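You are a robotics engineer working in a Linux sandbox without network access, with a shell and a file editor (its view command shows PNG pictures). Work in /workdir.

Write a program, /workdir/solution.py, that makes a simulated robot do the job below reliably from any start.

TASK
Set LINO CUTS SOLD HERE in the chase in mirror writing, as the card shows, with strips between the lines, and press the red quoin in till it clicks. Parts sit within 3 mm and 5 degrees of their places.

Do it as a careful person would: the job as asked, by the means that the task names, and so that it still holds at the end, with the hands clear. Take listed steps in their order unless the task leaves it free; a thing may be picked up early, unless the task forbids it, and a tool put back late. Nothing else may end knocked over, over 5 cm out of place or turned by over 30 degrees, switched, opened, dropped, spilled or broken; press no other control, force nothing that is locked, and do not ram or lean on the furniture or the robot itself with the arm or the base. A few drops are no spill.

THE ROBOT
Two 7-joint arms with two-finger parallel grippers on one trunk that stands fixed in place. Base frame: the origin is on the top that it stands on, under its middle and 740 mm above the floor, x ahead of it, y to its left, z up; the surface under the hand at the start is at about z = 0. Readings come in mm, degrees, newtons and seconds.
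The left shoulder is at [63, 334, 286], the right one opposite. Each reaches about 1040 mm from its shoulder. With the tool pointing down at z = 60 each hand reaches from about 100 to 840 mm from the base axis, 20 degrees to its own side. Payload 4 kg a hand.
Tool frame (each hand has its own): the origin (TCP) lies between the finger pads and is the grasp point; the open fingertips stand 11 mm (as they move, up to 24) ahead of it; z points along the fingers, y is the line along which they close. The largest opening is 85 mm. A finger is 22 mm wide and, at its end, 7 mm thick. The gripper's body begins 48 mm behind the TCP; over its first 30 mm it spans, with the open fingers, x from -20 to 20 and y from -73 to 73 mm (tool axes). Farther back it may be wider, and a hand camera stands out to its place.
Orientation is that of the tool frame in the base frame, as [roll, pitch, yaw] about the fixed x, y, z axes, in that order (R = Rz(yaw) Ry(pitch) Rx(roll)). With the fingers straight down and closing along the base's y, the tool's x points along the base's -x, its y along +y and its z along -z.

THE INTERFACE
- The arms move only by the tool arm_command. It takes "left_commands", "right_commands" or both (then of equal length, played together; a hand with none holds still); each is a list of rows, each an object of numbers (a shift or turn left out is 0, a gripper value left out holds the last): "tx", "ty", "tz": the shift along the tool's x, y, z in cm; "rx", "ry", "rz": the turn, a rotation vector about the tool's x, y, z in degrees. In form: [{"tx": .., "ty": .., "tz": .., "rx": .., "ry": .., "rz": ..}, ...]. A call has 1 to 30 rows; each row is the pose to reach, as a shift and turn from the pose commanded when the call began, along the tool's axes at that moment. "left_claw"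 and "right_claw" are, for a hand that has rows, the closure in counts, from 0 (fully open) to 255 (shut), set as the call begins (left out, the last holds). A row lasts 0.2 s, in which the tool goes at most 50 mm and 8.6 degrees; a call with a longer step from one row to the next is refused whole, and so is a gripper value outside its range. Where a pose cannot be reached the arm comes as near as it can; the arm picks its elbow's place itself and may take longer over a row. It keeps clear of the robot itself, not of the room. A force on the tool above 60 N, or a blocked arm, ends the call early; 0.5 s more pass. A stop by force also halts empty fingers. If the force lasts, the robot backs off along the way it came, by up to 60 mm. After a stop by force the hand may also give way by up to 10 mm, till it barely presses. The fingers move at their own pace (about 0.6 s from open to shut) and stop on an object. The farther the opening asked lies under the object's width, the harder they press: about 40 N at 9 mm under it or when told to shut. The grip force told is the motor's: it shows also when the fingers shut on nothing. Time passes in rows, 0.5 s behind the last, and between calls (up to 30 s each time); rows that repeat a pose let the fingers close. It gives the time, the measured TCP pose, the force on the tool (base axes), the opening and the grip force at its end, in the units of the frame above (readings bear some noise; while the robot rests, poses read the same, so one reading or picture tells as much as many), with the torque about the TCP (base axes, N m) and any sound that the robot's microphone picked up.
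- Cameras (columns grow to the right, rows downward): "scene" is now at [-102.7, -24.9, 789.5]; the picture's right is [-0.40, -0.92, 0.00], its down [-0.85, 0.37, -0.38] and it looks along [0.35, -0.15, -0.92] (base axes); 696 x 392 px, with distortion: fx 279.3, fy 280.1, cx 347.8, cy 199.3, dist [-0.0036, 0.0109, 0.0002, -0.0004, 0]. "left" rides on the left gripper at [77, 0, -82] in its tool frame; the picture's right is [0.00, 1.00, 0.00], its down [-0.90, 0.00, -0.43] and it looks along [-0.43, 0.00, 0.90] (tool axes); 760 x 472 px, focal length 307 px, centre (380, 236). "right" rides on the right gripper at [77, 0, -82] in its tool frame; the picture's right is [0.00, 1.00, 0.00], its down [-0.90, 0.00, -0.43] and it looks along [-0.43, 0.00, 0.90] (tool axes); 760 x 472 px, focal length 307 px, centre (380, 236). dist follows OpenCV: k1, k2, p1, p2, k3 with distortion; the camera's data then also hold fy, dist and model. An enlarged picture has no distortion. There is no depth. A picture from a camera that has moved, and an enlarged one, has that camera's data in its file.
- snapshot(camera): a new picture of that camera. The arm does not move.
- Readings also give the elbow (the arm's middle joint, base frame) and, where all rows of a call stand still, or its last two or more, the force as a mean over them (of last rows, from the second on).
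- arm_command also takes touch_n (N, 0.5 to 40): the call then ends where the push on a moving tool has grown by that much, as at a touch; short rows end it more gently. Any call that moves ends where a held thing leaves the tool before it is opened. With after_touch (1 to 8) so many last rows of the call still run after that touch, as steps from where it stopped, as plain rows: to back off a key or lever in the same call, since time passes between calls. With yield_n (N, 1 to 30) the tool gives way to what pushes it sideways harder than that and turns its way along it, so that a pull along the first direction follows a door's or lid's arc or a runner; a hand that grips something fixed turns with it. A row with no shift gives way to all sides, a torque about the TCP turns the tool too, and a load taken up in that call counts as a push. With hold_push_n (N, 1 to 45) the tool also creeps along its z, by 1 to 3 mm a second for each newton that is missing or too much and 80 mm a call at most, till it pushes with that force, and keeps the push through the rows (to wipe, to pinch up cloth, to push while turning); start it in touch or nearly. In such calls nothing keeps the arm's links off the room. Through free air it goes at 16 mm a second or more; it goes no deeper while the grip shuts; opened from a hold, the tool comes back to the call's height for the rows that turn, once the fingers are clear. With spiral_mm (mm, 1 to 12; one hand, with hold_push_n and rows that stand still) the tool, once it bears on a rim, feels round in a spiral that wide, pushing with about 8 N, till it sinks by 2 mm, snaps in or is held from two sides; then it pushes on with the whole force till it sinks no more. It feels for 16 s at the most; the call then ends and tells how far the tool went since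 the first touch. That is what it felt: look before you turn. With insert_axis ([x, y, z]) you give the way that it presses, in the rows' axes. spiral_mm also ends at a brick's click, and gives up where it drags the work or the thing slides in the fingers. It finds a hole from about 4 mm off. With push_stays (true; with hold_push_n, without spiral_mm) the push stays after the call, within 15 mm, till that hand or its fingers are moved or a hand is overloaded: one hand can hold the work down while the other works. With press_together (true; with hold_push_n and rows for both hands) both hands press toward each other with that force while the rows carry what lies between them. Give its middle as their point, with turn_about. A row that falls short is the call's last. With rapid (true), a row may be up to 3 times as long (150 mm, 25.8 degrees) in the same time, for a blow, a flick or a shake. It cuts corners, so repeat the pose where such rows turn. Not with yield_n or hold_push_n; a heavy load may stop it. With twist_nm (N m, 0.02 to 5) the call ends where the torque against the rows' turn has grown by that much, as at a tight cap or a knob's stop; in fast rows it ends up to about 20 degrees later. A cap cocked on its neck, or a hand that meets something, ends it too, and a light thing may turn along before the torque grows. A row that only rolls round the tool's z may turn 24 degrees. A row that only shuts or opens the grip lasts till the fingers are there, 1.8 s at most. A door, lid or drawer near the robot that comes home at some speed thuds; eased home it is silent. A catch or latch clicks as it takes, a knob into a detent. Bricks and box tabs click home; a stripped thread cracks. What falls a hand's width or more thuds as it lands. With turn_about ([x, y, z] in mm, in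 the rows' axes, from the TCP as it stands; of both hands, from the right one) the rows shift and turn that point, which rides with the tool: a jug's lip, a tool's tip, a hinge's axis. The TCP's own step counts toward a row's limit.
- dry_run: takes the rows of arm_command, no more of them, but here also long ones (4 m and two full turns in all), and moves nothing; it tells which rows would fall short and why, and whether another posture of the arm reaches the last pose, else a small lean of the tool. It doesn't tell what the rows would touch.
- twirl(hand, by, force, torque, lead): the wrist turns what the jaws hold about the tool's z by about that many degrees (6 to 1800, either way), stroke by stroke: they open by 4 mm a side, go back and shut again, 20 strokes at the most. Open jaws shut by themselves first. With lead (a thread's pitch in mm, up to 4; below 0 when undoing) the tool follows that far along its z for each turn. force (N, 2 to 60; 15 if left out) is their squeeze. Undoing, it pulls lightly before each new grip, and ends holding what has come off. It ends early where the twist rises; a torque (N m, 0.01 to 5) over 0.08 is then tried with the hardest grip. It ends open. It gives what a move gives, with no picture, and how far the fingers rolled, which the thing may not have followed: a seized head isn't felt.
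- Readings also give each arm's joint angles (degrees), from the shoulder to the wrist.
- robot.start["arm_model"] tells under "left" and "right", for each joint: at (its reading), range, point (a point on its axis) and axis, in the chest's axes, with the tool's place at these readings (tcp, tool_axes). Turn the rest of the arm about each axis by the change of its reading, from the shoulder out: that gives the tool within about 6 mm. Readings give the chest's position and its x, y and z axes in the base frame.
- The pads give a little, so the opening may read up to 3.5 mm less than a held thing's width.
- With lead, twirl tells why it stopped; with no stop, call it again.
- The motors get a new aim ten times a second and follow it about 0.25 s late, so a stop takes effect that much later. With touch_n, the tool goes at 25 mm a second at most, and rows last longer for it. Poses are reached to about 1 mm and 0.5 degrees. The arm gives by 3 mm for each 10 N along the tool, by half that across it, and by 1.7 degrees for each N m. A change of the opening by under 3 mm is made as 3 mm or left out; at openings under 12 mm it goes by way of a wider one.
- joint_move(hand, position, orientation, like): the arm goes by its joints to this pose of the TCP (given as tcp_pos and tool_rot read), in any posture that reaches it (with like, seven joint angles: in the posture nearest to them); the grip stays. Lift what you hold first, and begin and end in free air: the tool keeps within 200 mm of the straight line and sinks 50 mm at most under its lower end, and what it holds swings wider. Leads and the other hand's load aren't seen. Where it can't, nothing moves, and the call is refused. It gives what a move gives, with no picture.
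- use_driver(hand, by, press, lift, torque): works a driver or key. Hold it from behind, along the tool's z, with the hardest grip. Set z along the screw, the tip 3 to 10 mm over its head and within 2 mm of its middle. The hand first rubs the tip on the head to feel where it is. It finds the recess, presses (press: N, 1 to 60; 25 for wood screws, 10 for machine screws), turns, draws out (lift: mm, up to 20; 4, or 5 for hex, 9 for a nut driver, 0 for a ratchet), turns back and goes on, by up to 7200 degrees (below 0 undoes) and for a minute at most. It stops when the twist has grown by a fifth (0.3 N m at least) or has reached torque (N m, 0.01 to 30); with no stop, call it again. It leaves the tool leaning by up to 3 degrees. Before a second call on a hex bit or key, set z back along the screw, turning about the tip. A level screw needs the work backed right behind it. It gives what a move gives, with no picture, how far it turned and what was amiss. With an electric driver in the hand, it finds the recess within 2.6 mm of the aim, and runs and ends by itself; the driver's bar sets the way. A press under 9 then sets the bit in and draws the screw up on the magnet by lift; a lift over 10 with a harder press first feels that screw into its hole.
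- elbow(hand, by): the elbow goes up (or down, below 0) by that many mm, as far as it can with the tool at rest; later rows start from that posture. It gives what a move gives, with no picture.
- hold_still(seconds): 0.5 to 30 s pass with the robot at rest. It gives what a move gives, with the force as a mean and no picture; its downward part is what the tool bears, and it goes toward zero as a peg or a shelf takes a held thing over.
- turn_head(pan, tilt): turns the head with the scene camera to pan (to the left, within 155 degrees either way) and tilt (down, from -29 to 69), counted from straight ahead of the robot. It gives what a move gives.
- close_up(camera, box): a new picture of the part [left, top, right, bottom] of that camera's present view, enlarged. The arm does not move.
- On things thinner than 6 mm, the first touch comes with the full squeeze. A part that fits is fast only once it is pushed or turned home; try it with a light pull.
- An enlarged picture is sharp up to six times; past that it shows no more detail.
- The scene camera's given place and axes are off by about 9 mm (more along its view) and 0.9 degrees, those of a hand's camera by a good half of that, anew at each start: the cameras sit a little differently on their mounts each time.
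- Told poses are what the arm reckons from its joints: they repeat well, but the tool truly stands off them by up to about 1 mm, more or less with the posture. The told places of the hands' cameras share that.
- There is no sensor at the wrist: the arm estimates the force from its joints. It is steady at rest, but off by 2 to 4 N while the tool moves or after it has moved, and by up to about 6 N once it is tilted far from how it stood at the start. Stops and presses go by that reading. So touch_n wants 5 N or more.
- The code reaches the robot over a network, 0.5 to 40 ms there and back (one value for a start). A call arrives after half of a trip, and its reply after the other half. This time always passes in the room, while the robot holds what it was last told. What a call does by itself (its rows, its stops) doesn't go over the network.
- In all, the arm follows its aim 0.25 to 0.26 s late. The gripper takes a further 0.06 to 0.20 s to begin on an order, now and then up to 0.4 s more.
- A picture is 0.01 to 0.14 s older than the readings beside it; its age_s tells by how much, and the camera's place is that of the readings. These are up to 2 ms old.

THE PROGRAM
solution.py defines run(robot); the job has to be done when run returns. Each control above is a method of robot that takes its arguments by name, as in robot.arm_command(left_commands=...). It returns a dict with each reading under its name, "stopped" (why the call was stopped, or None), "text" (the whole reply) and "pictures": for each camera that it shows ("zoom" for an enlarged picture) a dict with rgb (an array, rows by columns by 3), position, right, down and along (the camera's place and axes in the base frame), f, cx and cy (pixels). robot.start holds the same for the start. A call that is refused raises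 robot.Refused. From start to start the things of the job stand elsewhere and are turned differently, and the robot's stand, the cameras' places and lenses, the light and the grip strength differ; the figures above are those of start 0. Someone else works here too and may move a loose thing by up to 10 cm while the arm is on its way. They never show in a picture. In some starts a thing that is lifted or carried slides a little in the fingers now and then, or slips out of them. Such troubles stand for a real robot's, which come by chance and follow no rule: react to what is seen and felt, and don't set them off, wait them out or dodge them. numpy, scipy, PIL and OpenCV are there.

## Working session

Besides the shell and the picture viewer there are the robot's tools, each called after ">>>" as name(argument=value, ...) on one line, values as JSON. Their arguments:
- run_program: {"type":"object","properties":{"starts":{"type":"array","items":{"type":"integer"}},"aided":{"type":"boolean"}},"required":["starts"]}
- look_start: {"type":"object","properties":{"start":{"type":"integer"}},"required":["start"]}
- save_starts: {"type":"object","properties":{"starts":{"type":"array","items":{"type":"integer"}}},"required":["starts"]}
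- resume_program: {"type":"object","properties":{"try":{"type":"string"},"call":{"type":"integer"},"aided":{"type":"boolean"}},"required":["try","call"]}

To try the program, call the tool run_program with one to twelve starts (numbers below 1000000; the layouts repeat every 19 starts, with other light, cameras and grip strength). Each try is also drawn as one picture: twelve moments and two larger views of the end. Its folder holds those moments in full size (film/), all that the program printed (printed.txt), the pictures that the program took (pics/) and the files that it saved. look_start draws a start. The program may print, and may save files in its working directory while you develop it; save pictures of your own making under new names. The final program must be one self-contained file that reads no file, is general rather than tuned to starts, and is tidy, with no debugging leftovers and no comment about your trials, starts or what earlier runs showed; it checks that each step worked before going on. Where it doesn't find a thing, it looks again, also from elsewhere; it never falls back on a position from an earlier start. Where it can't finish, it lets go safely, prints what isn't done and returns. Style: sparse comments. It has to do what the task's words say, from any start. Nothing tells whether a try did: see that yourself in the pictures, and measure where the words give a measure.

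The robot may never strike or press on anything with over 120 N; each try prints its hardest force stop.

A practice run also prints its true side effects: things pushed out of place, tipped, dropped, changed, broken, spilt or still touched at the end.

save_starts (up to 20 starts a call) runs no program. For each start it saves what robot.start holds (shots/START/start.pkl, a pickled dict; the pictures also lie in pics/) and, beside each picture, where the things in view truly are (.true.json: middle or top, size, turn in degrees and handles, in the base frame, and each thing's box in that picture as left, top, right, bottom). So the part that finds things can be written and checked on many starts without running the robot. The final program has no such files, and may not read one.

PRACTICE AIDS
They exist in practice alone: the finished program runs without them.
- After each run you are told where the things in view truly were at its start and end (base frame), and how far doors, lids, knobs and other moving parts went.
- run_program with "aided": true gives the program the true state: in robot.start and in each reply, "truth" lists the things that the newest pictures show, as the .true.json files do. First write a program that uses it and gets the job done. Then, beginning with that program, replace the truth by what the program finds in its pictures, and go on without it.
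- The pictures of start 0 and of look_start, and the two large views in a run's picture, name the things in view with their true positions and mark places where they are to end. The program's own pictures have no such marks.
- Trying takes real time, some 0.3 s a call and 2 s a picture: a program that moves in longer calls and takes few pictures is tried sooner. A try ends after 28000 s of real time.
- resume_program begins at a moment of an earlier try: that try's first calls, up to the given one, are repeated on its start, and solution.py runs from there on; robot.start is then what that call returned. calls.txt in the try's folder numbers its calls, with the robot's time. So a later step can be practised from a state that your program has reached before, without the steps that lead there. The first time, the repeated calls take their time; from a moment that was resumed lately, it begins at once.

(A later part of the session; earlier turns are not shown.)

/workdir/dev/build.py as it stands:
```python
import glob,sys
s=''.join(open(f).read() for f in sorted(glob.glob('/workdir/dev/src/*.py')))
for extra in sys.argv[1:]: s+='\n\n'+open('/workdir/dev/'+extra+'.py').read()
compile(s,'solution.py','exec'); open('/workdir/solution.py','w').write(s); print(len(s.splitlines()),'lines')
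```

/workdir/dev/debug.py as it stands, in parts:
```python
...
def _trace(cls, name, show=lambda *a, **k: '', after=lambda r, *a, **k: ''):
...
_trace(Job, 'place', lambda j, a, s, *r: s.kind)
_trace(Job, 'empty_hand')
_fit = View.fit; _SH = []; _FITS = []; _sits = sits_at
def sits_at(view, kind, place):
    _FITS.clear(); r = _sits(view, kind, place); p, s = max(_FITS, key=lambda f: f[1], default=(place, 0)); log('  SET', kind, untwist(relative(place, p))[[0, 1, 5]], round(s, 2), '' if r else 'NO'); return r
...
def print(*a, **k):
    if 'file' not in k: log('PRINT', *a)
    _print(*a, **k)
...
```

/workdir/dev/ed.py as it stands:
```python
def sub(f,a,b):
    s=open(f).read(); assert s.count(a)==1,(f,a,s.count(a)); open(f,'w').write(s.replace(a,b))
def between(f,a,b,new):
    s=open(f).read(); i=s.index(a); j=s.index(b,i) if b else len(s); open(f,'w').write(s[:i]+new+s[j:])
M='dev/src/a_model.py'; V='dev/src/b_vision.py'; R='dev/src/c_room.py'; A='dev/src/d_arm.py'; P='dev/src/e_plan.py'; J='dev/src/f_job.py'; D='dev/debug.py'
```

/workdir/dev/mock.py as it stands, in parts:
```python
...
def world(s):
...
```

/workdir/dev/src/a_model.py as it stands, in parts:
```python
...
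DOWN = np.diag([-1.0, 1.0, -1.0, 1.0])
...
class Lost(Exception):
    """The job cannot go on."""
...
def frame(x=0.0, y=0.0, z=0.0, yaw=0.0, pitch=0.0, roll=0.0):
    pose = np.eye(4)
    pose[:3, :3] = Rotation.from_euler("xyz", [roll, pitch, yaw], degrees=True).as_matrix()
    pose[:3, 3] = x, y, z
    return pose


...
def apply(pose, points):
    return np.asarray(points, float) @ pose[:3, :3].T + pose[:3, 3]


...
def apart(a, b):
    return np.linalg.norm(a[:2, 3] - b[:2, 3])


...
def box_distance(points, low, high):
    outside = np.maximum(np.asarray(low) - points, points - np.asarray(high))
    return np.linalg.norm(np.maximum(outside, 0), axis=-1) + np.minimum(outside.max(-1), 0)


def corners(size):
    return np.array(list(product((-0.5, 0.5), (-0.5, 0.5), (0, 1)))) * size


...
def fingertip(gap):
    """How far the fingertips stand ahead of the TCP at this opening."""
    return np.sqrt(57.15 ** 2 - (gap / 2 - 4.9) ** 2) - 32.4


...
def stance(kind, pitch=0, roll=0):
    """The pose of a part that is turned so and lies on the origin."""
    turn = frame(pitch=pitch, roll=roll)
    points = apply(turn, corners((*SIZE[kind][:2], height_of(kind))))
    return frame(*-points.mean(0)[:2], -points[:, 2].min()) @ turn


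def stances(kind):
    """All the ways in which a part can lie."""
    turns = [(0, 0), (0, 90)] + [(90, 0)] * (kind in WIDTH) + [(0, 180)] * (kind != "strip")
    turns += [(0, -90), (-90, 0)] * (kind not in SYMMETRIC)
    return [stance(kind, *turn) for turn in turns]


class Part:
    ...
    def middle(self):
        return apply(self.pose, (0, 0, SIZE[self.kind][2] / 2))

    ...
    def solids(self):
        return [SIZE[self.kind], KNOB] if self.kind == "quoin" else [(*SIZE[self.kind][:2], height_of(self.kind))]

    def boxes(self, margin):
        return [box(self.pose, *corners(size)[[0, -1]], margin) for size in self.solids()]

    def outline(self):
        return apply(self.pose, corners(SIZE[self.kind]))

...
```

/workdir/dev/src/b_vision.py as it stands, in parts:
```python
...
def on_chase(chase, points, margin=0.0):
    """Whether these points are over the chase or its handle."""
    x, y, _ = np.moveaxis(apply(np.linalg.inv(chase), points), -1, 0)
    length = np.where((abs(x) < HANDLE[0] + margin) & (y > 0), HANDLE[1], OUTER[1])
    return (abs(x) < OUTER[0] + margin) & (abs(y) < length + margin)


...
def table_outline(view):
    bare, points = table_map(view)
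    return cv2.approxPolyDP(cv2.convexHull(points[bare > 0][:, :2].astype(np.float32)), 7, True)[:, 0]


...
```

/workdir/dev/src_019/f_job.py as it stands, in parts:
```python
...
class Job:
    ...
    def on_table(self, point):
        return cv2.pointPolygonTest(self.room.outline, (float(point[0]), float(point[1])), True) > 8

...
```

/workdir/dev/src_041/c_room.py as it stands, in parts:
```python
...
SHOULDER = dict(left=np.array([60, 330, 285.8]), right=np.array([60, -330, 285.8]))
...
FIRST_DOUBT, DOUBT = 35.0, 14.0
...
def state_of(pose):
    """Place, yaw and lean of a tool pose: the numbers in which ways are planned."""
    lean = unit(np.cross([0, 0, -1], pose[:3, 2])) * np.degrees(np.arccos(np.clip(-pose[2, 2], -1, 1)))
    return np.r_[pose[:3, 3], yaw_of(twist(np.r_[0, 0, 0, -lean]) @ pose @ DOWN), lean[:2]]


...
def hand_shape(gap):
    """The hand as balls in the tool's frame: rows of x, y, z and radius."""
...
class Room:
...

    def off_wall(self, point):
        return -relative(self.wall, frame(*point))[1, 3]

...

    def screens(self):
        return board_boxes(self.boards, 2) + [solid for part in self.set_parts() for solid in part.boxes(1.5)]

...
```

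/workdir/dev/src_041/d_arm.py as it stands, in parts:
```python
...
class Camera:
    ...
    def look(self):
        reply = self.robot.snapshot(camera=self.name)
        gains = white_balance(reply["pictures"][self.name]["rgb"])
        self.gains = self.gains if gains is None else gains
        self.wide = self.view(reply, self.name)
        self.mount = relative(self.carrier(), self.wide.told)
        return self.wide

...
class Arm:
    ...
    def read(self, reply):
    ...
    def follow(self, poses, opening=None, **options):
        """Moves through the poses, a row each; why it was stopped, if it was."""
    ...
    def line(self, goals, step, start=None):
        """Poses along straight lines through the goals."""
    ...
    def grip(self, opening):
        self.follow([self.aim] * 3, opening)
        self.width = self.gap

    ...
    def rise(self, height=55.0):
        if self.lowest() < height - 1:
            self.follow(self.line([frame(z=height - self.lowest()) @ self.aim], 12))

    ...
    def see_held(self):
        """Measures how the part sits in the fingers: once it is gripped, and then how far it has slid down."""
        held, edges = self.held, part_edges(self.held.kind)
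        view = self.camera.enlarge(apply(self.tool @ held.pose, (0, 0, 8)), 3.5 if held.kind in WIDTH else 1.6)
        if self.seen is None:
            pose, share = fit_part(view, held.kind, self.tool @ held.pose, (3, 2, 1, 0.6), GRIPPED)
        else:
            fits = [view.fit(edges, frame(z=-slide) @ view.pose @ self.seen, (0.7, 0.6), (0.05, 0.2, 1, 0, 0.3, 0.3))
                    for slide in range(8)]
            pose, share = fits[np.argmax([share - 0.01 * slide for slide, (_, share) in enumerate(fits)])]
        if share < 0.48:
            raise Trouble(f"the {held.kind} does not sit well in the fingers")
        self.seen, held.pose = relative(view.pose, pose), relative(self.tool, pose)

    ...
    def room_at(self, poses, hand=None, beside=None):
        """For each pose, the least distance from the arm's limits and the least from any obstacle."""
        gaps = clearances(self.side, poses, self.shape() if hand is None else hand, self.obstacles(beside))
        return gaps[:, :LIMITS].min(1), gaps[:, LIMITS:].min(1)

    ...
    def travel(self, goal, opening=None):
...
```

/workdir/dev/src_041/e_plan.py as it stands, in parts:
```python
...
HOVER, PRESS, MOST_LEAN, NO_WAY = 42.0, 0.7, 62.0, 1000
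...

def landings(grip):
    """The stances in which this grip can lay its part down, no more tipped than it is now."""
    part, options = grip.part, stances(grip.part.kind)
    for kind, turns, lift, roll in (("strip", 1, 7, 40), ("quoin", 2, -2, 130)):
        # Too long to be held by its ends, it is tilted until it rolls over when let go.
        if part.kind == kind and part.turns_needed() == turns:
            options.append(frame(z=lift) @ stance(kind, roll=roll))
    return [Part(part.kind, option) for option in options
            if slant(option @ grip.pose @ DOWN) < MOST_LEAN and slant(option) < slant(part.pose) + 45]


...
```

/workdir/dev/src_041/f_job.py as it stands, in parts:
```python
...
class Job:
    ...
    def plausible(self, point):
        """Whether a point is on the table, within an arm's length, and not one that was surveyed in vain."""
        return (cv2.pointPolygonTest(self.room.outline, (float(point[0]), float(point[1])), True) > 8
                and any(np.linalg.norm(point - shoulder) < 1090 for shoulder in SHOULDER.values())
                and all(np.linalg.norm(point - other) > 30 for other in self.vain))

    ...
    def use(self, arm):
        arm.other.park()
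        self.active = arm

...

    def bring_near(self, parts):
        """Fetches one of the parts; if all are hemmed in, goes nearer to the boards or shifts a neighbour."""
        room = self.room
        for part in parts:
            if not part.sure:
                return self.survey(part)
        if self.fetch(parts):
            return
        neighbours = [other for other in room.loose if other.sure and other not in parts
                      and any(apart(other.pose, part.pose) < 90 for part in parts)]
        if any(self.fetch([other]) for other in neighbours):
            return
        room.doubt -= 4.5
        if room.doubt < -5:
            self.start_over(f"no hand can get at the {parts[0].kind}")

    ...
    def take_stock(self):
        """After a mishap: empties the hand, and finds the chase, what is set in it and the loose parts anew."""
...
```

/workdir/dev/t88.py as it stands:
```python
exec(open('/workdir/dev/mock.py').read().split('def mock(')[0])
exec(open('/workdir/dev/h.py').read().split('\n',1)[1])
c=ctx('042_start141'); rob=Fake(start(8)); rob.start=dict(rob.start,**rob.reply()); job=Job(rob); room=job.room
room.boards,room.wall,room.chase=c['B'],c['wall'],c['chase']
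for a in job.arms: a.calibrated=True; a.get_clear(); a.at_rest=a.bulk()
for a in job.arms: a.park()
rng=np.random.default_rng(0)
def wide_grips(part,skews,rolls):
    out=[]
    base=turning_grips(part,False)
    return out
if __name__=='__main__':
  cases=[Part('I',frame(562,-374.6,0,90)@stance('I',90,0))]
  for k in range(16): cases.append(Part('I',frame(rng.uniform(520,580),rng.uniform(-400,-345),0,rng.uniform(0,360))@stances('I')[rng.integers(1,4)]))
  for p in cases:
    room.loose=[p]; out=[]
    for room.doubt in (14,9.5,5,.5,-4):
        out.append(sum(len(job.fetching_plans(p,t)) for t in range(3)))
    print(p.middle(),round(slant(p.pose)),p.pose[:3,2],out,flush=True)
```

View /workdir/pics/a.png

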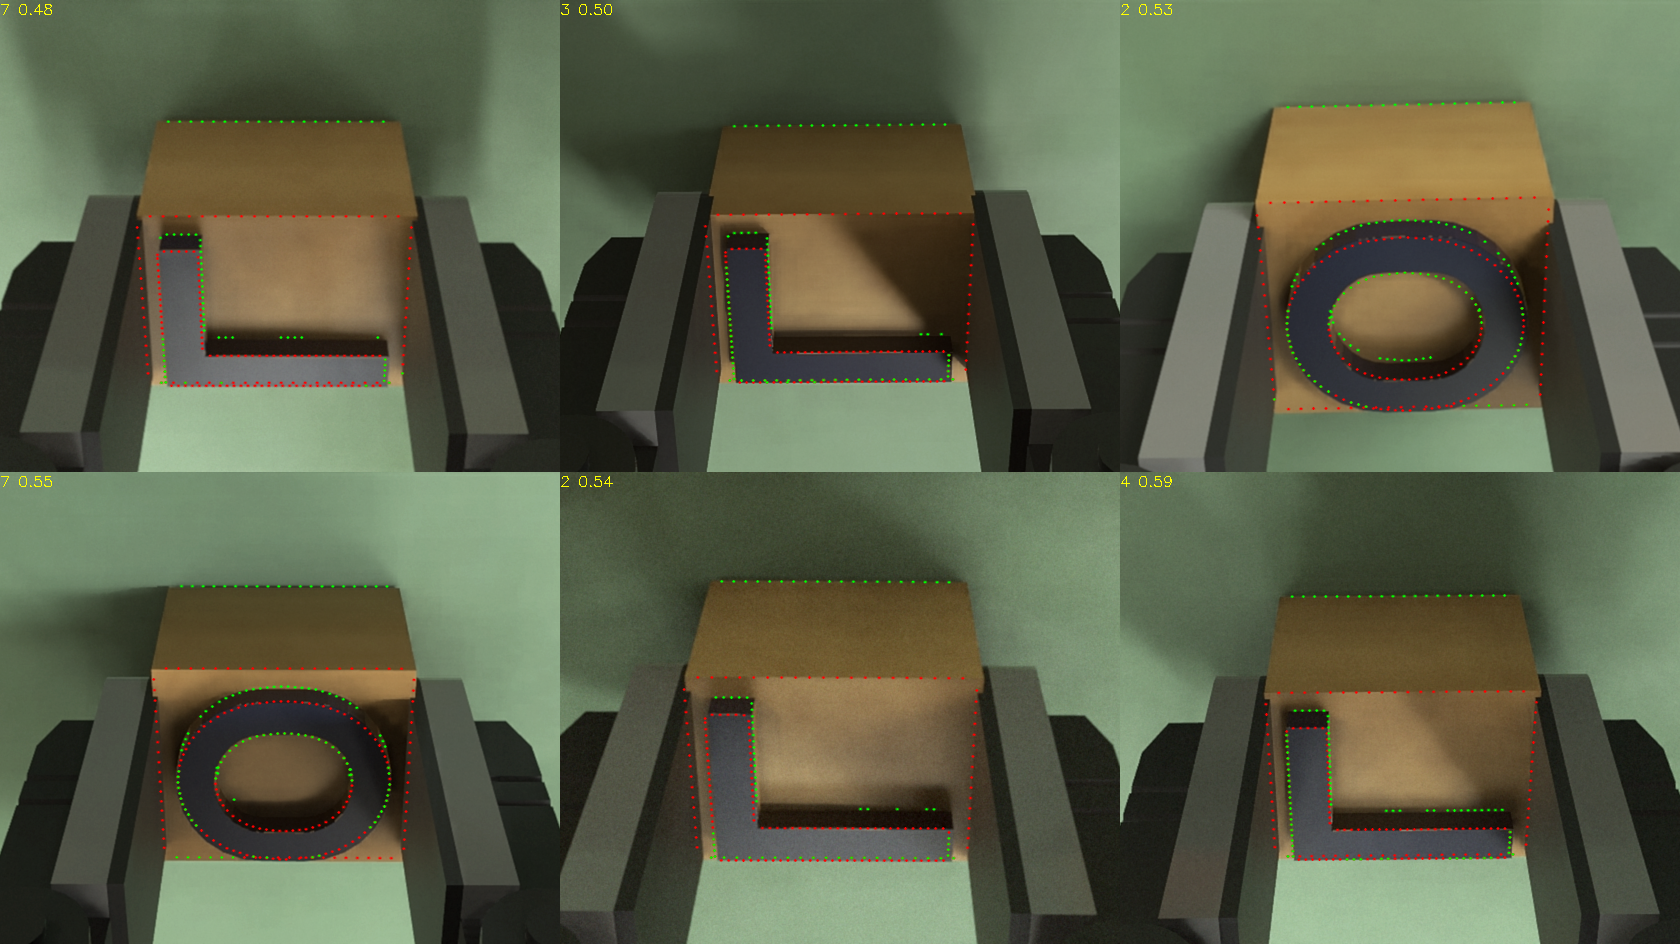

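```bash
cd /workdir && cat dev/res227.py dev/drops.py; python3 - <<'E'
exec(open('dev/ed.py').read())
sub(A,"if share < 0.48:","if share < 0.45:")
sub(R,'''    def screens(self):''','''    def ways_out(self, part):
        """Shifts by which a part can slide freely on the table, those toward open room and the chase first."""
        found, obstacles = [], self.boxes(part)
        for yaw in range(0, 360, 15):
            shift = apply(frame(yaw=yaw), (60, 0, 0))
            track = part.outline() + np.linspace(0, shift, 7)[:, None]
            gaps = np.min([box_distance(apply(inverse, track), low, high) for inverse, low, high, _ in obstacles], (0, 2))
            if gaps.min() > min(gaps[0], 8) - 1 and self.on_table(part.middle() + shift, 30):
                found.append((apart(frame(*shift) @ part.pose, self.chase) / 2 - min(gaps[-1], 60), shift))
        return [shift for _, shift in sorted(found, key=lambda way: way[0])]

    def screens(self):''')
sub(R,'''    def off_wall(self, point):''','''    def on_table(self, point, margin):
        return cv2.pointPolygonTest(self.outline, (float(point[0]), float(point[1])), True) > margin

    def off_wall(self, point):''')
sub(J,'''        return (cv2.pointPolygonTest(self.room.outline, (float(point[0]), float(point[1])), True) > 8
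                and any(''','''        return (self.room.on_table(point, 8)
                and any(''')
sub(P,'''def landings(grip):''','''def dragging_tools(part):
    """Poses of the tool, upright ones first, that have the shut fingertips on top of a part."""
    top = frame(*part.middle()[:2], max(apply(part.pose, corners(size))[:, 2].max() for size in part.solids()))
    turns = [(0, 0)] + list(product((15, 30, 45), range(0, 360, 45)))
    return np.array([top @ frame(yaw=bearing, pitch=lean) @ frame(z=fingertip(0), yaw=yaw) @ DOWN
                     for (lean, bearing), yaw in product(turns, range(0, 360, 30))])


def landings(grip):''')
sub(J,'''    def bring_near(self, parts):
        """Fetches one of the parts; if all are hemmed in, goes nearer to the boards or shifts a neighbour."""
''','''    def drag(self, part):
        """Draws a part out of a tight place with the shut fingertips on its top; whether there is a way."""
        tools, up = dragging_tools(part), frame(z=HOVER)
        for shift, arm in product(self.room.ways_out(part), self.arms):
            stops = up, frame(), frame(*shift / 2), frame(*shift), up @ frame(*shift)
            gaps = np.min([arm.room_at(stop @ tools, hand_shape(0), part) for stop in stops], (0, 1))
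            if gaps.max() > 0:
                tool = tools[np.minimum(gaps, 12).argmax()]
                self.use(arm)
                arm.grip(0)
                arm.travel(up @ tool)
                self.room.loose.remove(part)
                if arm.follow(arm.line([frame(z=-4) @ tool], 2), touch_n=6):
                    pressed = frame(z=-2) @ arm.aim
                    arm.follow(arm.line([pressed, frame(*shift) @ pressed], 3), touch_n=25)
                arm.rise()
                return True
        return False

    def bring_near(self, parts):
        """Fetches one of the parts; if all are hemmed in, shifts a neighbour, goes nearer to the boards or drags it."""
''')
sub(J,'''        room.doubt -= 4.5
        if room.doubt < -5:
''','''        if room.doubt < 1 and any(self.drag(part) for part in parts if not on_chase(room.chase, part.middle())):
            room.doubt = DOUBT
            return
        room.doubt -= 4.5
        if room.doubt < -5:
''')
E
awk 'length>120' dev/src/*.py
cat > dev/t91.py <<'E'
__name__='x'; exec(open('/workdir/dev/t88.py').read())
room.outline=world(8)[2]
cases=[Part('I',frame(562,-374.6,0,90)@stance('I',90,0))]
for k in range(14): cases.append(Part('I',frame(rng.uniform(520,600),rng.uniform(-420,-345),0,rng.uniform(0,360))@stances('I')[rng.integers(1,4)]))
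for k in range(6): cases.append(Part('quoin',frame(rng.uniform(70,90),rng.uniform(-40,40),0,90+rng.uniform(-10,10))@stances('quoin')[rng.integers(0,3)]))
for k in range(4): cases.append(Part('E',frame(rng.uniform(-20,70),rng.uniform(60,75),0,rng.uniform(0,360))@stances('E')[rng.integers(0,3)]))
for p in cases:
    room.loose=[p]; out=[]; t=time.time()
    for room.doubt in (.5,-4):
        W=room.ways_out(p); tools=dragging_tools(p); up=frame(z=HOVER); r=None
        for shift,arm in product(W,job.arms):
            stops = up, frame(), frame(*shift / 2), frame(*shift), up @ frame(*shift)
            gaps = np.min([arm.room_at(stop @ tools, hand_shape(0), p) for stop in stops], (0, 1))
            if gaps.max()>0: r=(arm.side,shift[:2].round(),gaps.max().round(),state_of(tools[np.minimum(gaps,12).argmax()])[3:].round()); break
        out.append((len(W),r))
    print(p.kind,p.middle().round(),out,f'{time.time()-t:.0f}s',flush=True)
E
python3 dev/t91.py | sed 's/array//g;s/np.float64//g'
```

```text
def _bearings(self):
    r = self.room
    self.left.camera.fix = np.array([-6., -1.49, -4.61, -0.61, 0.14, 0.18]); self.right.camera.fix = np.array([0.08, 0.69, -4.25, -0.14, -0.2, 0.05])
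    self.scene.fix = np.array([0.68, 1.14, -1.92, 0.45, -0.12, 0.57]); self.left.calibrated = self.right.calibrated = True
    r.chase = frame(286.7, -50.4, 0, -54.3); r.boards = dict(sheet=frame(473, 71, 0, -47), card=frame(659, -175, 0, -46)); r.wall = frame(427.5, 427.5, 0, -45)
    r.done = self.slots[:19]; r.doubt = DOUBT; r.outline = table_outline(self.scene.look())
    for a in self.arms: a.parked = True
    self.active = self.right
    self.take_stock()
Job.get_bearings = _bearings
_ARM = {}
_place = Job.place; _travel = Arm.travel
def _drop_place(self, arm, slot, flip):
    if 'rng' not in _ARM:
        _ARM['rng'] = np.random.default_rng(int(self.robot.start['pictures']['scene']['rgb'].astype(int).sum()) % 100000)
        _ARM['slots'] = set(_ARM['rng'].choice(20, 4, replace=False).tolist())
    index = self.slots.index(slot)
    _ARM['on'] = index in _ARM['slots']; _ARM['slots'].discard(index)
    return _place(self, arm, slot, flip)
def _drop_travel(self, goal, opening=None):
    if not (self.held and _ARM.pop('on', False)): return _travel(self, goal, opening)
    stops = self.route(goal, opening, self.room.shunned()) or self.route(goal, opening)
    poses = np.vstack([between(a, b, 8) for a, b in zip(stops, stops[1:])] + [[goal]])
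    left = np.cumsum(np.linalg.norm(np.diff(poses[::-1, :3, 3], axis=0), axis=1))[::-1]
    d = _ARM['rng'].uniform(5, 90); cut = int(np.argmax(left < d))
    _travel(self, poses[cut], opening)
    kind = self.held.kind; where = relative(self.room.chase, self.tool @ self.held.pose)
    rest = list(poses[cut::3])[:6] + [goal]; rest = self.line([rest[-2]], 30)
    self.follow(rest, self.width + 8); self.held = None
    self.follow([self.aim] * 3, max(self.width - 12, 0))
    log('DROP', kind, round(d), _p(where))
    _ARM['report'] = kind
    raise Trouble(f'(injected) {kind} dropped')
Job.place = _drop_place; Arm.travel = _drop_travel
_stock = Job.take_stock
def _stock2(self):
    _stock(self)
    if self.robot.truth and _ARM.get('report'):
        kind = _ARM.pop('report')
        for t in self.robot.truth:
            n = t['name'].split()
            if (n[1].upper() == kind or n[1] == kind): log('TRUTH', t['name'], t['centre'], t.get('yaw'), relative(self.room.chase, frame(*t['centre']))[:3, 3].round())
Job.take_stock = _stock2
            gaps = np.min([box_distance(apply(inverse, track), low, high) for inverse, low, high, _ in obstacles], (0, 2))
I [ 562. -376.    8.] [(16, ('left', ([-42.,  42.]), (8.0), ([ 75., -21., -21.]))), (16, ('left', ([-42.,  42.]), (9.0), ([ 75., -21., -21.])))] 0s
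I [ 571. -398.   15.] [(12, None), (12, None)] 7s
I [ 586. -353.   15.] [(18, None), (18, ('right', ([-58.,  16.]), (2.0), ([ 60.,  -0., -15.])))] 5s
I [ 579. -378.   15.] [(15, ('left', ([-42.,  42.]), (4.0), ([ 75., -21., -21.]))), (15, ('left', ([-42.,  42.]), (9.0), ([ 75., -21., -21.])))] 0s
I [ 520. -356.   13.] [(14, ('left', ([-52.,  30.]), (19.0), ([ 15., -21., -21.]))), (14, ('left', ([-52.,  30.]), (19.0), ([135., -21., -21.])))] 0s
I [ 580. -406.   15.] [(11, None), (11, None)] 6s
I [ 543. -389.    8.] [(10, None), (10, None)] 6s
I [ 531. -371.   15.] [(14, ('left', ([-42.,  42.]), (7.0), ([-15., -21., -21.]))), (14, ('left', ([-42.,  42.]), (12.0), ([-15., -21., -21.])))] 0s
I [ 549. -345.    8.] [(14, ('left', ([-58.,  16.]), (5.0), ([180.,  -0., -45.]))), (14, ('left', ([-58.,  16.]), (5.0), ([180.,  -0., -45.])))] 0s
I [ 575. -371.   13.] [(16, ('left', ([-42.,  42.]), (1.0), ([ 75., -21., -21.]))), (16, ('left', ([-42.,  42.]), (6.0), ([ 75., -21., -21.])))] 0s
I [ 532. -366.    8.] [(16, ('left', ([-52.,  30.]), (10.0), ([ 45., -21., -21.]))), (16, ('left', ([-52.,  30.]), (12.0), ([ 45., -21., -21.])))] 0s
I [ 546. -382.   15.] [(13, None), (13, ('left', ([-30.,  52.]), (2.0), ([ 15., -32., -32.])))] 4s
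I [ 549. -377.   13.] [(13, ('left', ([-42.,  42.]), (2.0), ([ 15., -32., -32.]))), (13, ('left', ([-42.,  42.]), (5.0), ([ 75., -21., -21.])))] 0s
I [ 567. -396.   15.] [(12, None), (12, None)] 7s
I [ 538. -373.   13.] [(14, ('left', ([-42.,  42.]), (4.0), ([ 75., -21., -21.]))), (14, ('left', ([-42.,  42.]), (8.0), ([ 75., -21., -21.])))] 0s
quoin [87. 23. 24.] [(14, ('left', ([ 30., -52.]), (24.0), ([150.,   0.,  15.]))), (14, ('left', ([ 30., -52.]), (24.0), ([150.,   0.,  15.])))] 0s
quoin [ 71. -13.  24.] [(12, ('left', ([ 42., -42.]), (14.0), ([90.,  0., 45.]))), (12, ('left', ([ 42., -42.]), (14.0), ([90.,  0., 45.])))] 0s
quoin [79. 24. 24.] [(14, ('left', ([ 30., -52.]), (22.0), ([180.,   0.,  15.]))), (14, ('left', ([ 30., -52.]), (22.0), ([180.,   0.,  15.])))] 0s
quoin [ 78. -24.   6.] [(14, ('left', ([ 30., -52.]), (18.0), ([180.,   0.,  15.]))), (14, ('left', ([ 30., -52.]), (18.0), ([180.,   0.,  15.])))] 0s
quoin [ 82. -16.  24.] [(14, ('left', ([ 30., -52.]), (21.0), ([180.,   0.,  15.]))), (14, ('left', ([ 30., -52.]), (21.0), ([180.,   0.,  15.])))] 0s
quoin [ 89. -11.   6.] [(14, ('left', ([ 30., -52.]), (26.0), ([150.,   0.,  15.]))), (14, ('left', ([ 30., -52.]), (26.0), ([150.,   0.,  15.])))] 0s
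E [36. 73. 15.] [(15, ('left', ([52., 30.]), (14.0), ([-120.,    0.,   45.]))), (15, ('left', ([52., 30.]), (14.0), ([-120.,    0.,   45.])))] 0s
E [26. 67. 12.] [(13, ('left', ([58., 16.]), (6.0), ([-120.,    0.,   45.]))), (13, ('left', ([58., 16.]), (6.0), ([-120.,    0.,   45.])))] 0s
E [71. 74. 12.] [(19, ('left', ([ 52., -30.]), (19.0), ([180.,   0.,  15.]))), (19, ('left', ([ 52., -30.]), (19.0), ([180.,   0.,  15.])))] 0s
E [24. 69. 12.] [(13, ('left', ([42., 42.]), (7.0), ([-120.,    0.,   45.]))), (13, ('left', ([42., 42.]), (7.0), ([-120.,    0.,   45.])))] 0s
```

```bash
cd /workdir && python3 - <<'E'
exec(open('dev/ed.py').read())
sub(R,'''            gaps = np.min([box_distance(apply(inverse, track), low, high) for inverse, low, high, _ in obstacles], (0, 2))
''','''            gaps = np.min([box_distance(apply(inverse, track), *bounds) for inverse, *bounds, _ in obstacles], (0, 2))
''')
sub(J,'''        for shift, arm in product(self.room.ways_out(part), self.arms):
''','''        arms = sorted(self.arms, key=lambda arm: np.linalg.norm(part.middle() - SHOULDER[arm.side]))
        for shift, arm in product(self.room.ways_out(part), arms):
''')
sub(D,"_trace(Job, 'empty_hand')\n","_trace(Job, 'empty_hand')\n_trace(Job, 'drag', lambda j, p: f'{p.kind} {p.middle()} doubt {j.room.doubt}', lambda r, *a: str(r))\n")
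E
awk 'length>120' dev/src/*.py
cat > dev/res141.py <<'E'
def _bearings(self):
    r = self.room
    self.left.camera.fix = np.array([0.51, 4.27, 2.79, 0.44, 0.32, 0.29]); self.right.camera.fix = np.array([2.21, -5.06, 1.97, -0.18, -0.25, 0.08])
    self.scene.fix = np.array([-6.01, -6.68, -10.81, 0.01, 1.05, 0.12]); self.left.calibrated = self.right.calibrated = True
    r.chase = frame(283.9, -138.1, 0, -88.1); r.boards = dict(sheet=frame(498, -62, 0, -97), card=frame(494, -488, 0, -91)); r.wall = frame(750, 0, 0, -90)
    r.done = self.slots[:1]; r.doubt = DOUBT; r.outline = table_outline(self.scene.look())
    for a in self.arms: a.parked = True
    self.active = self.right
    self.take_stock()
    self.slots = self.slots
Job.get_bearings = _bearings
_finish = Job.finish
def _fin(self, arm, slot, setback):
    _finish(self, arm, slot, setback); raise Lost('enough')
Job.finish = _fin
E
python3 dev/build.py debug res141; sed -n '163,166p' runs/042_start141/calls.txt
```

```text
2113 lines
163 304.1 s arm_command
164 307.0 s arm_command
165 307.0 s snapshot
166 307.4 s snapshot
```

>>> resume_program(try="042_start141", call=165)

```text
start 141: the program ran to its end; ended at 827 s after 295 calls; force stops 0; side effects: none; picture: runs/043_start141/film.png
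truly, at the start (base frame, mm): type chase middle [300.0, -138.0, 9.0], turned -88.0 degrees; letter i block middle [545.0, -381.0, 12.0], turned 59.0 degrees; letter n block middle [159.0, 141.0, 12.0], turned 72.0 degrees; letter o block middle [499.0, -328.0, 12.0], turned -75.0 degrees; spacing strip middle [414.0, 2.0, 6.0], turned -94.0 degrees; letter c block middle [140.0, 41.0, 12.0], turned 157.0 degrees; letter u block middle [357.0, -13.0, 12.0], turned 77.0 degrees; letter t block middle [189.0, -435.0, 12.0], turned 53.0 degrees; letter s block middle [334.0, 277.0, 12.0], turned -144.0 degrees; spacing strip middle [409.0, 138.0, 6.0], turned -80.0 degrees; letter s block middle [200.0, -254.0, 12.0], turned 92.0 degrees; letter o block middle [75.0, -232.0, 12.0], turned 12.0 degrees; letter l block middle [443.0, -297.0, 12.0], turned 92.0 degrees; letter d block middle [368.0, -371.0, 12.0], turned 24.0 degrees; spacing strip middle [261.0, -358.0, 6.0], turned -76.0 degrees; letter h block middle [313.0, -252.0, 12.0], turned 137.0 degrees
truly, at the end (base frame, mm): type chase middle [300.0, -138.0, 9.0], turned -88.0 degrees; letter l block middle [136.0, -424.0, 12.0], turned -159.0 degrees; letter i block middle [365.0, -154.0, 18.0], turned -88.0 degrees; letter n block middle [159.0, 141.0, 12.0], turned 72.0 degrees; letter o block middle [271.0, 4.0, 12.0], turned 133.0 degrees; spacing strip middle [414.0, 2.0, 6.0], turned -94.0 degrees; letter c block middle [140.0, 41.0, 12.0], turned 157.0 degrees; letter u block middle [357.0, -13.0, 12.0], turned 77.0 degrees; letter t block middle [189.0, -435.0, 12.0], turned 53.0 degrees; letter s block middle [334.0, 277.0, 12.0], turned -144.0 degrees; spacing strip middle [409.0, 138.0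, 6.0], turned -80.0 degrees; letter s block middle [200.0, -254.0, 12.0], turned 92.0 degrees; letter o block middle [75.0, -232.0, 12.0], turned 12.0 degrees; letter l block middle [366.0, -174.0, 18.0], turned -88.0 degrees; letter d block middle [368.0, -371.0, 12.0], turned 24.0 degrees; spacing strip middle [261.0, -358.0, 6.0], turned -76.0 degrees
Trying again: the I slipped out of the fingers.
Not done: enough. Not in place: N, O, strip, C, U, T, S, strip, S, O, L, D, strip, H, E, R, E, quoin.
calls 295, 548 s
```

```bash
cd /workdir && grep -v "^\[[0-9]* [0-9]*s\]     " runs/043_start141/log.txt | cut -c1-150 | grep -v identify_stray | sed -n 1,90p; grep -A14 "\] drag I" runs/043_start141/log.txt | sed 's/ q \[[^]]*\]//' | cut -c1-190 | head -50
```

```text
[1 181s] take_stock 
[1 181s] empty_hand 
[2 182s] look_around scene
[12 191s] look_around -> 18 E(259,-474,-85) T(191,-438,54) D(371,-372,25) S(201,-255,93) H(315,-253,137) O(76,-234,13) U(358,-11,78) O(271,5,134) C(13
[15 196s]   SET L [-1.    0.07  0.3 ] 1.0 
[15 196s] look_around right
[16 197s] look_around -> 18 E(259,-474,-85) T(191,-438,54) D(371,-372,25) S(200,-254,93) H(314,-253,137) O(75,-233,13) U(358,-11,78) O(270,5,134) C(13
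[16 197s] take_stock -> done 1
[16 197s] search ['L']
[18 201s] look_around scene
[19 202s] look_around -> 18 E(259,-474,-85) T(191,-438,54) D(371,-372,25) S(200,-254,93) H(314,-253,137) O(75,-233,13) U(358,-11,78) O(270,5,134) C(13
[22 206s] look_around right
[23 207s] look_around -> 18 E(259,-474,-85) T(191,-438,54) D(371,-372,25) S(201,-255,93) H(314,-253,137) O(75,-233,13) U(358,-11,78) O(270,4,134) C(13
[24 208s] look_around right
[25 209s] look_around -> 18 E(259,-474,-85) T(191,-438,54) D(371,-372,25) S(200,-255,93) H(313,-254,137) O(75,-233,13) U(356,-13,78) O(270,4,134) C(13
[27 211s] look_around right
[28 211s] look_around -> 18 E(259,-474,-85) T(191,-438,54) D(371,-372,25) S(200,-255,93) H(313,-254,137) O(75,-233,13) U(358,-12,78) O(271,4,134) C(13
[29 213s] look_around right
[30 214s] look_around -> 18 E(259,-474,-85) T(191,-438,54) D(371,-372,25) S(200,-255,93) H(313,-254,137) O(75,-233,13) U(357,-13,78) O(270,3,134) C(13
[37 219s] look_around right
[40 222s] look_around -> 19 E(259,-474,-85) T(191,-438,54) D(371,-372,25) S(200,-253,92) H(313,-254,137) O(74,-232,13) U(357,-13,78) O(270,3,134) C(13
[40 222s] survey I [ 564.5 -374.5    8. ] slant 90
[52 238s] survey -> I [ 561.79 -375.04    8.  ] slant 97 z [ 0.    0.99 -0.12]
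[52 238s] fetch I
[54 242s] fetch I
[55 244s] fetch I
[56 247s] fetch I
[57 250s] drag I [ 561.79 -375.04    8.  ] doubt 0.5
[73 269s] drag -> True
[73 269s] search ['I']
[88 281s] look_around scene
[90 282s] look_around -> 19 E(259,-474,-85) T(191,-438,54) D(371,-372,25) S(200,-253,92) H(313,-254,137) O(74,-232,13) U(357,-13,78) O(270,3,134) C(13
[90 282s] survey I [ 523.5 -333.5    8. ] slant 90
[111 299s] survey -> I [ 520.85 -333.65    8.  ] slant 90 z [0.03 1.   0.  ]
[111 299s] fetch I
[113 303s] fetch I
[114 315s] approach left I [ 520.5 -343.6    8.    88. ] tool [ 504. -332.   25.  178.   -2.  -45.] open 37.0
[132 333s] approach -> True [ 520.5 -343.6    8.    88. ] slant 90.0
[135 336s] put_down 
[137 338s] PRINT Trying again: the I slipped out of the fingers.
[137 338s] take_stock 
[137 338s] empty_hand 
[150 348s] look_around scene
[152 349s] look_around -> 19 E(259,-474,-85) T(191,-438,54) D(371,-372,25) S(200,-253,92) H(313,-254,137) O(74,-232,13) U(357,-13,78) O(270,3,134) C(1
[156 355s]   SET L [-0.95 -0.35  0.24] 0.97 
[156 355s] look_around left
[158 356s] look_around -> 19 E(259,-474,-85) T(191,-438,54) D(371,-372,25) S(200,-254,93) H(314,-252,137) O(74,-232,13) U(357,-11,78) O(270,5,133) C(1
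[158 356s] take_stock -> done 1
[158 356s] survey I [ 515.5 -335.5    8. ] slant 90
[171 375s] survey -> I [ 512.79 -336.86    8.  ] slant 90 z [0.03 1.   0.  ]
[171 375s] fetch I
[173 392s] approach left I [ 512.4 -346.9    8.    88. ] tool [ 496. -335.   25.  178.   -2.  -45.] open 47.0
[187 407s] look_around left
[189 408s] look_around -> 19 E(259,-474,-85) T(191,-438,54) D(371,-372,25) S(200,-254,93) H(314,-252,137) O(74,-232,13) U(357,-11,78) O(270,5,133) C(1
[189 408s] approach -> False [ 512.4 -346.9    8.    88. ] slant 90.0
[189 408s] survey I [ 448.98 -346.26   15.  ] slant 90
[212 430s] survey -> I [ 443.94 -346.53    8.  ] slant 90 z [0.07 1.   0.  ]
[212 430s] fetch I
[216 453s] approach right I [ 443.2 -356.5    8.    86. ] tool [ 444. -339.   31.   86.  -15.    1.] open 54
[218 462s] approach -> True [ 443.2 -356.5    8.    86. ] slant 90.0
[221 464s] put_down 
[228 472s] put_down -> [355.8  65.    8.  120. ] slant 90
[228 472s] survey I [350.75  73.7    8.  ] slant 90
[243 486s] survey -> I [350.6  75.1   8. ] slant 90 z [-0.5   0.87  0.  ]
[243 486s] fetch I
[249 497s] approach right I [355.6  66.4   8.  120. ] tool [341.  91.  25. 120. -39. -22.] open 54
[258 504s] approach -> True [355.6  66.4   8.  120. ] slant 90.0
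[261 507s] put_down 
[274 519s] put_down -> [325. 175.   0. 150.] slant 0
[274 520s] approach right I [325. 175.   0. 150.] tool [330. 172.  37. 150.   0.   0.] open 54
[279 523s] approach -> True [324.9 175.6   0.  150.3] slant 0.0
[282 525s] place I
[283 525s]   HELD first I [ 0.69  0.52  0.   -0.   -0.    0.13] [0.82]
[287 539s]   HELD later I [-0.07 -0.03  0.01 -0.03 -0.02  0.05] [1.0, 0.99, 0.0, 0.23, 0.0, 0.25, 0.25, 0.19]
[292 544s]   SET I [-0.22 -0.09  0.43] 1.0 
[292 544s] empty_hand 
[295 548s] PRINT Not done: enough. Not in place: N, O, strip, C, U, T, S, strip, S, O, L, D, strip, H, E, R, E, quoin.
[57 250s] drag I [ 561.79 -375.04    8.  ] doubt 0.5
[58 252s]     r 3 {'right_claw': 255} [162.6, -716.0, 379.6] [179.9, 0.0, -74.9] F [0.6, 0.9, 0.8] gap 0.0 
[59 253s]     r 5  [203.3, -675.8, 347.7] [-179.8, -2.2, -44.0] F [0.9, 0.4, 0.1] gap 0.0 
[60 254s]     r 5  [248.9, -630.9, 312.3] [177.2, -4.0, -10.1] F [0.0, 1.3, 1.1] gap 0.0 
[61 255s]     r 5  [293.6, -586.2, 275.9] [173.0, -3.3, 24.2] F [0.7, 0.4, 1.2] gap 0.0 
[62 256s]     r 5  [338.2, -541.8, 240.9] [170.1, 1.9, 57.8] F [0.5, 0.9, 0.6] gap 0.0 
[63 256s]     r 5  [384.2, -496.7, 205.3] [170.8, 9.1, 91.1] F [0.9, 1.9, 0.4] gap 0.0 
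[64 257s]     r 5  [428.4, -452.4, 169.1] [176.6, 15.2, 126.0] F [0.4, 1.2, 0.7] gap 0.0 
[65 258s]     r 5  [474.2, -407.1, 133.9] [-173.1, 16.5, 161.3] F [0.8, 1.0, 0.9] gap 0.0 
[66 259s]     r 5  [518.2, -361.9, 98.4] [-162.4, 11.4, -163.7] F [0.9, 0.2, 0.9] gap 0.0 
[67 260s]     r 5  [543.7, -347.1, 80.0] [-151.6, 5.7, -143.5] F [0.1, 0.8, 0.9] gap 0.0 
[68 260s]     r 5  [550.0, -363.5, 78.0] [-135.2, 0.1, -135.0] F [0.4, 1.7, 1.2] gap 0.0 
[69 262s]     r 13 {'touch_n': 6} [549.8, -363.4, 54.0] [-135.0, 0.1, -134.9] F [0.7, 1.4, 2.1] gap 0.0 
[70 264s]     r 12 {'touch_n': 6} [549.9, -362.3, 36.1] [-135.0, 0.0, -134.9] F [0.4, 1.4, 2.2] gap 0.0 {'stopped': "stopped in row 12 (right hand): the force on the tool changed by as much 
[71 266s]     r 12 {'touch_n': 25} [531.7, -345.8, 36.1] [-134.6, 0.0, -135.1] F [2.7, -0.9, 5.2] gap 0.0 
```

```bash
cd /workdir && rm -rf dev/src_041 && cp -r dev/src dev/src_044 && python3 dev/build.py debug && rm -rf runs/03[6-9]*/pics runs/040*/film
```

```text
2096 lines
```

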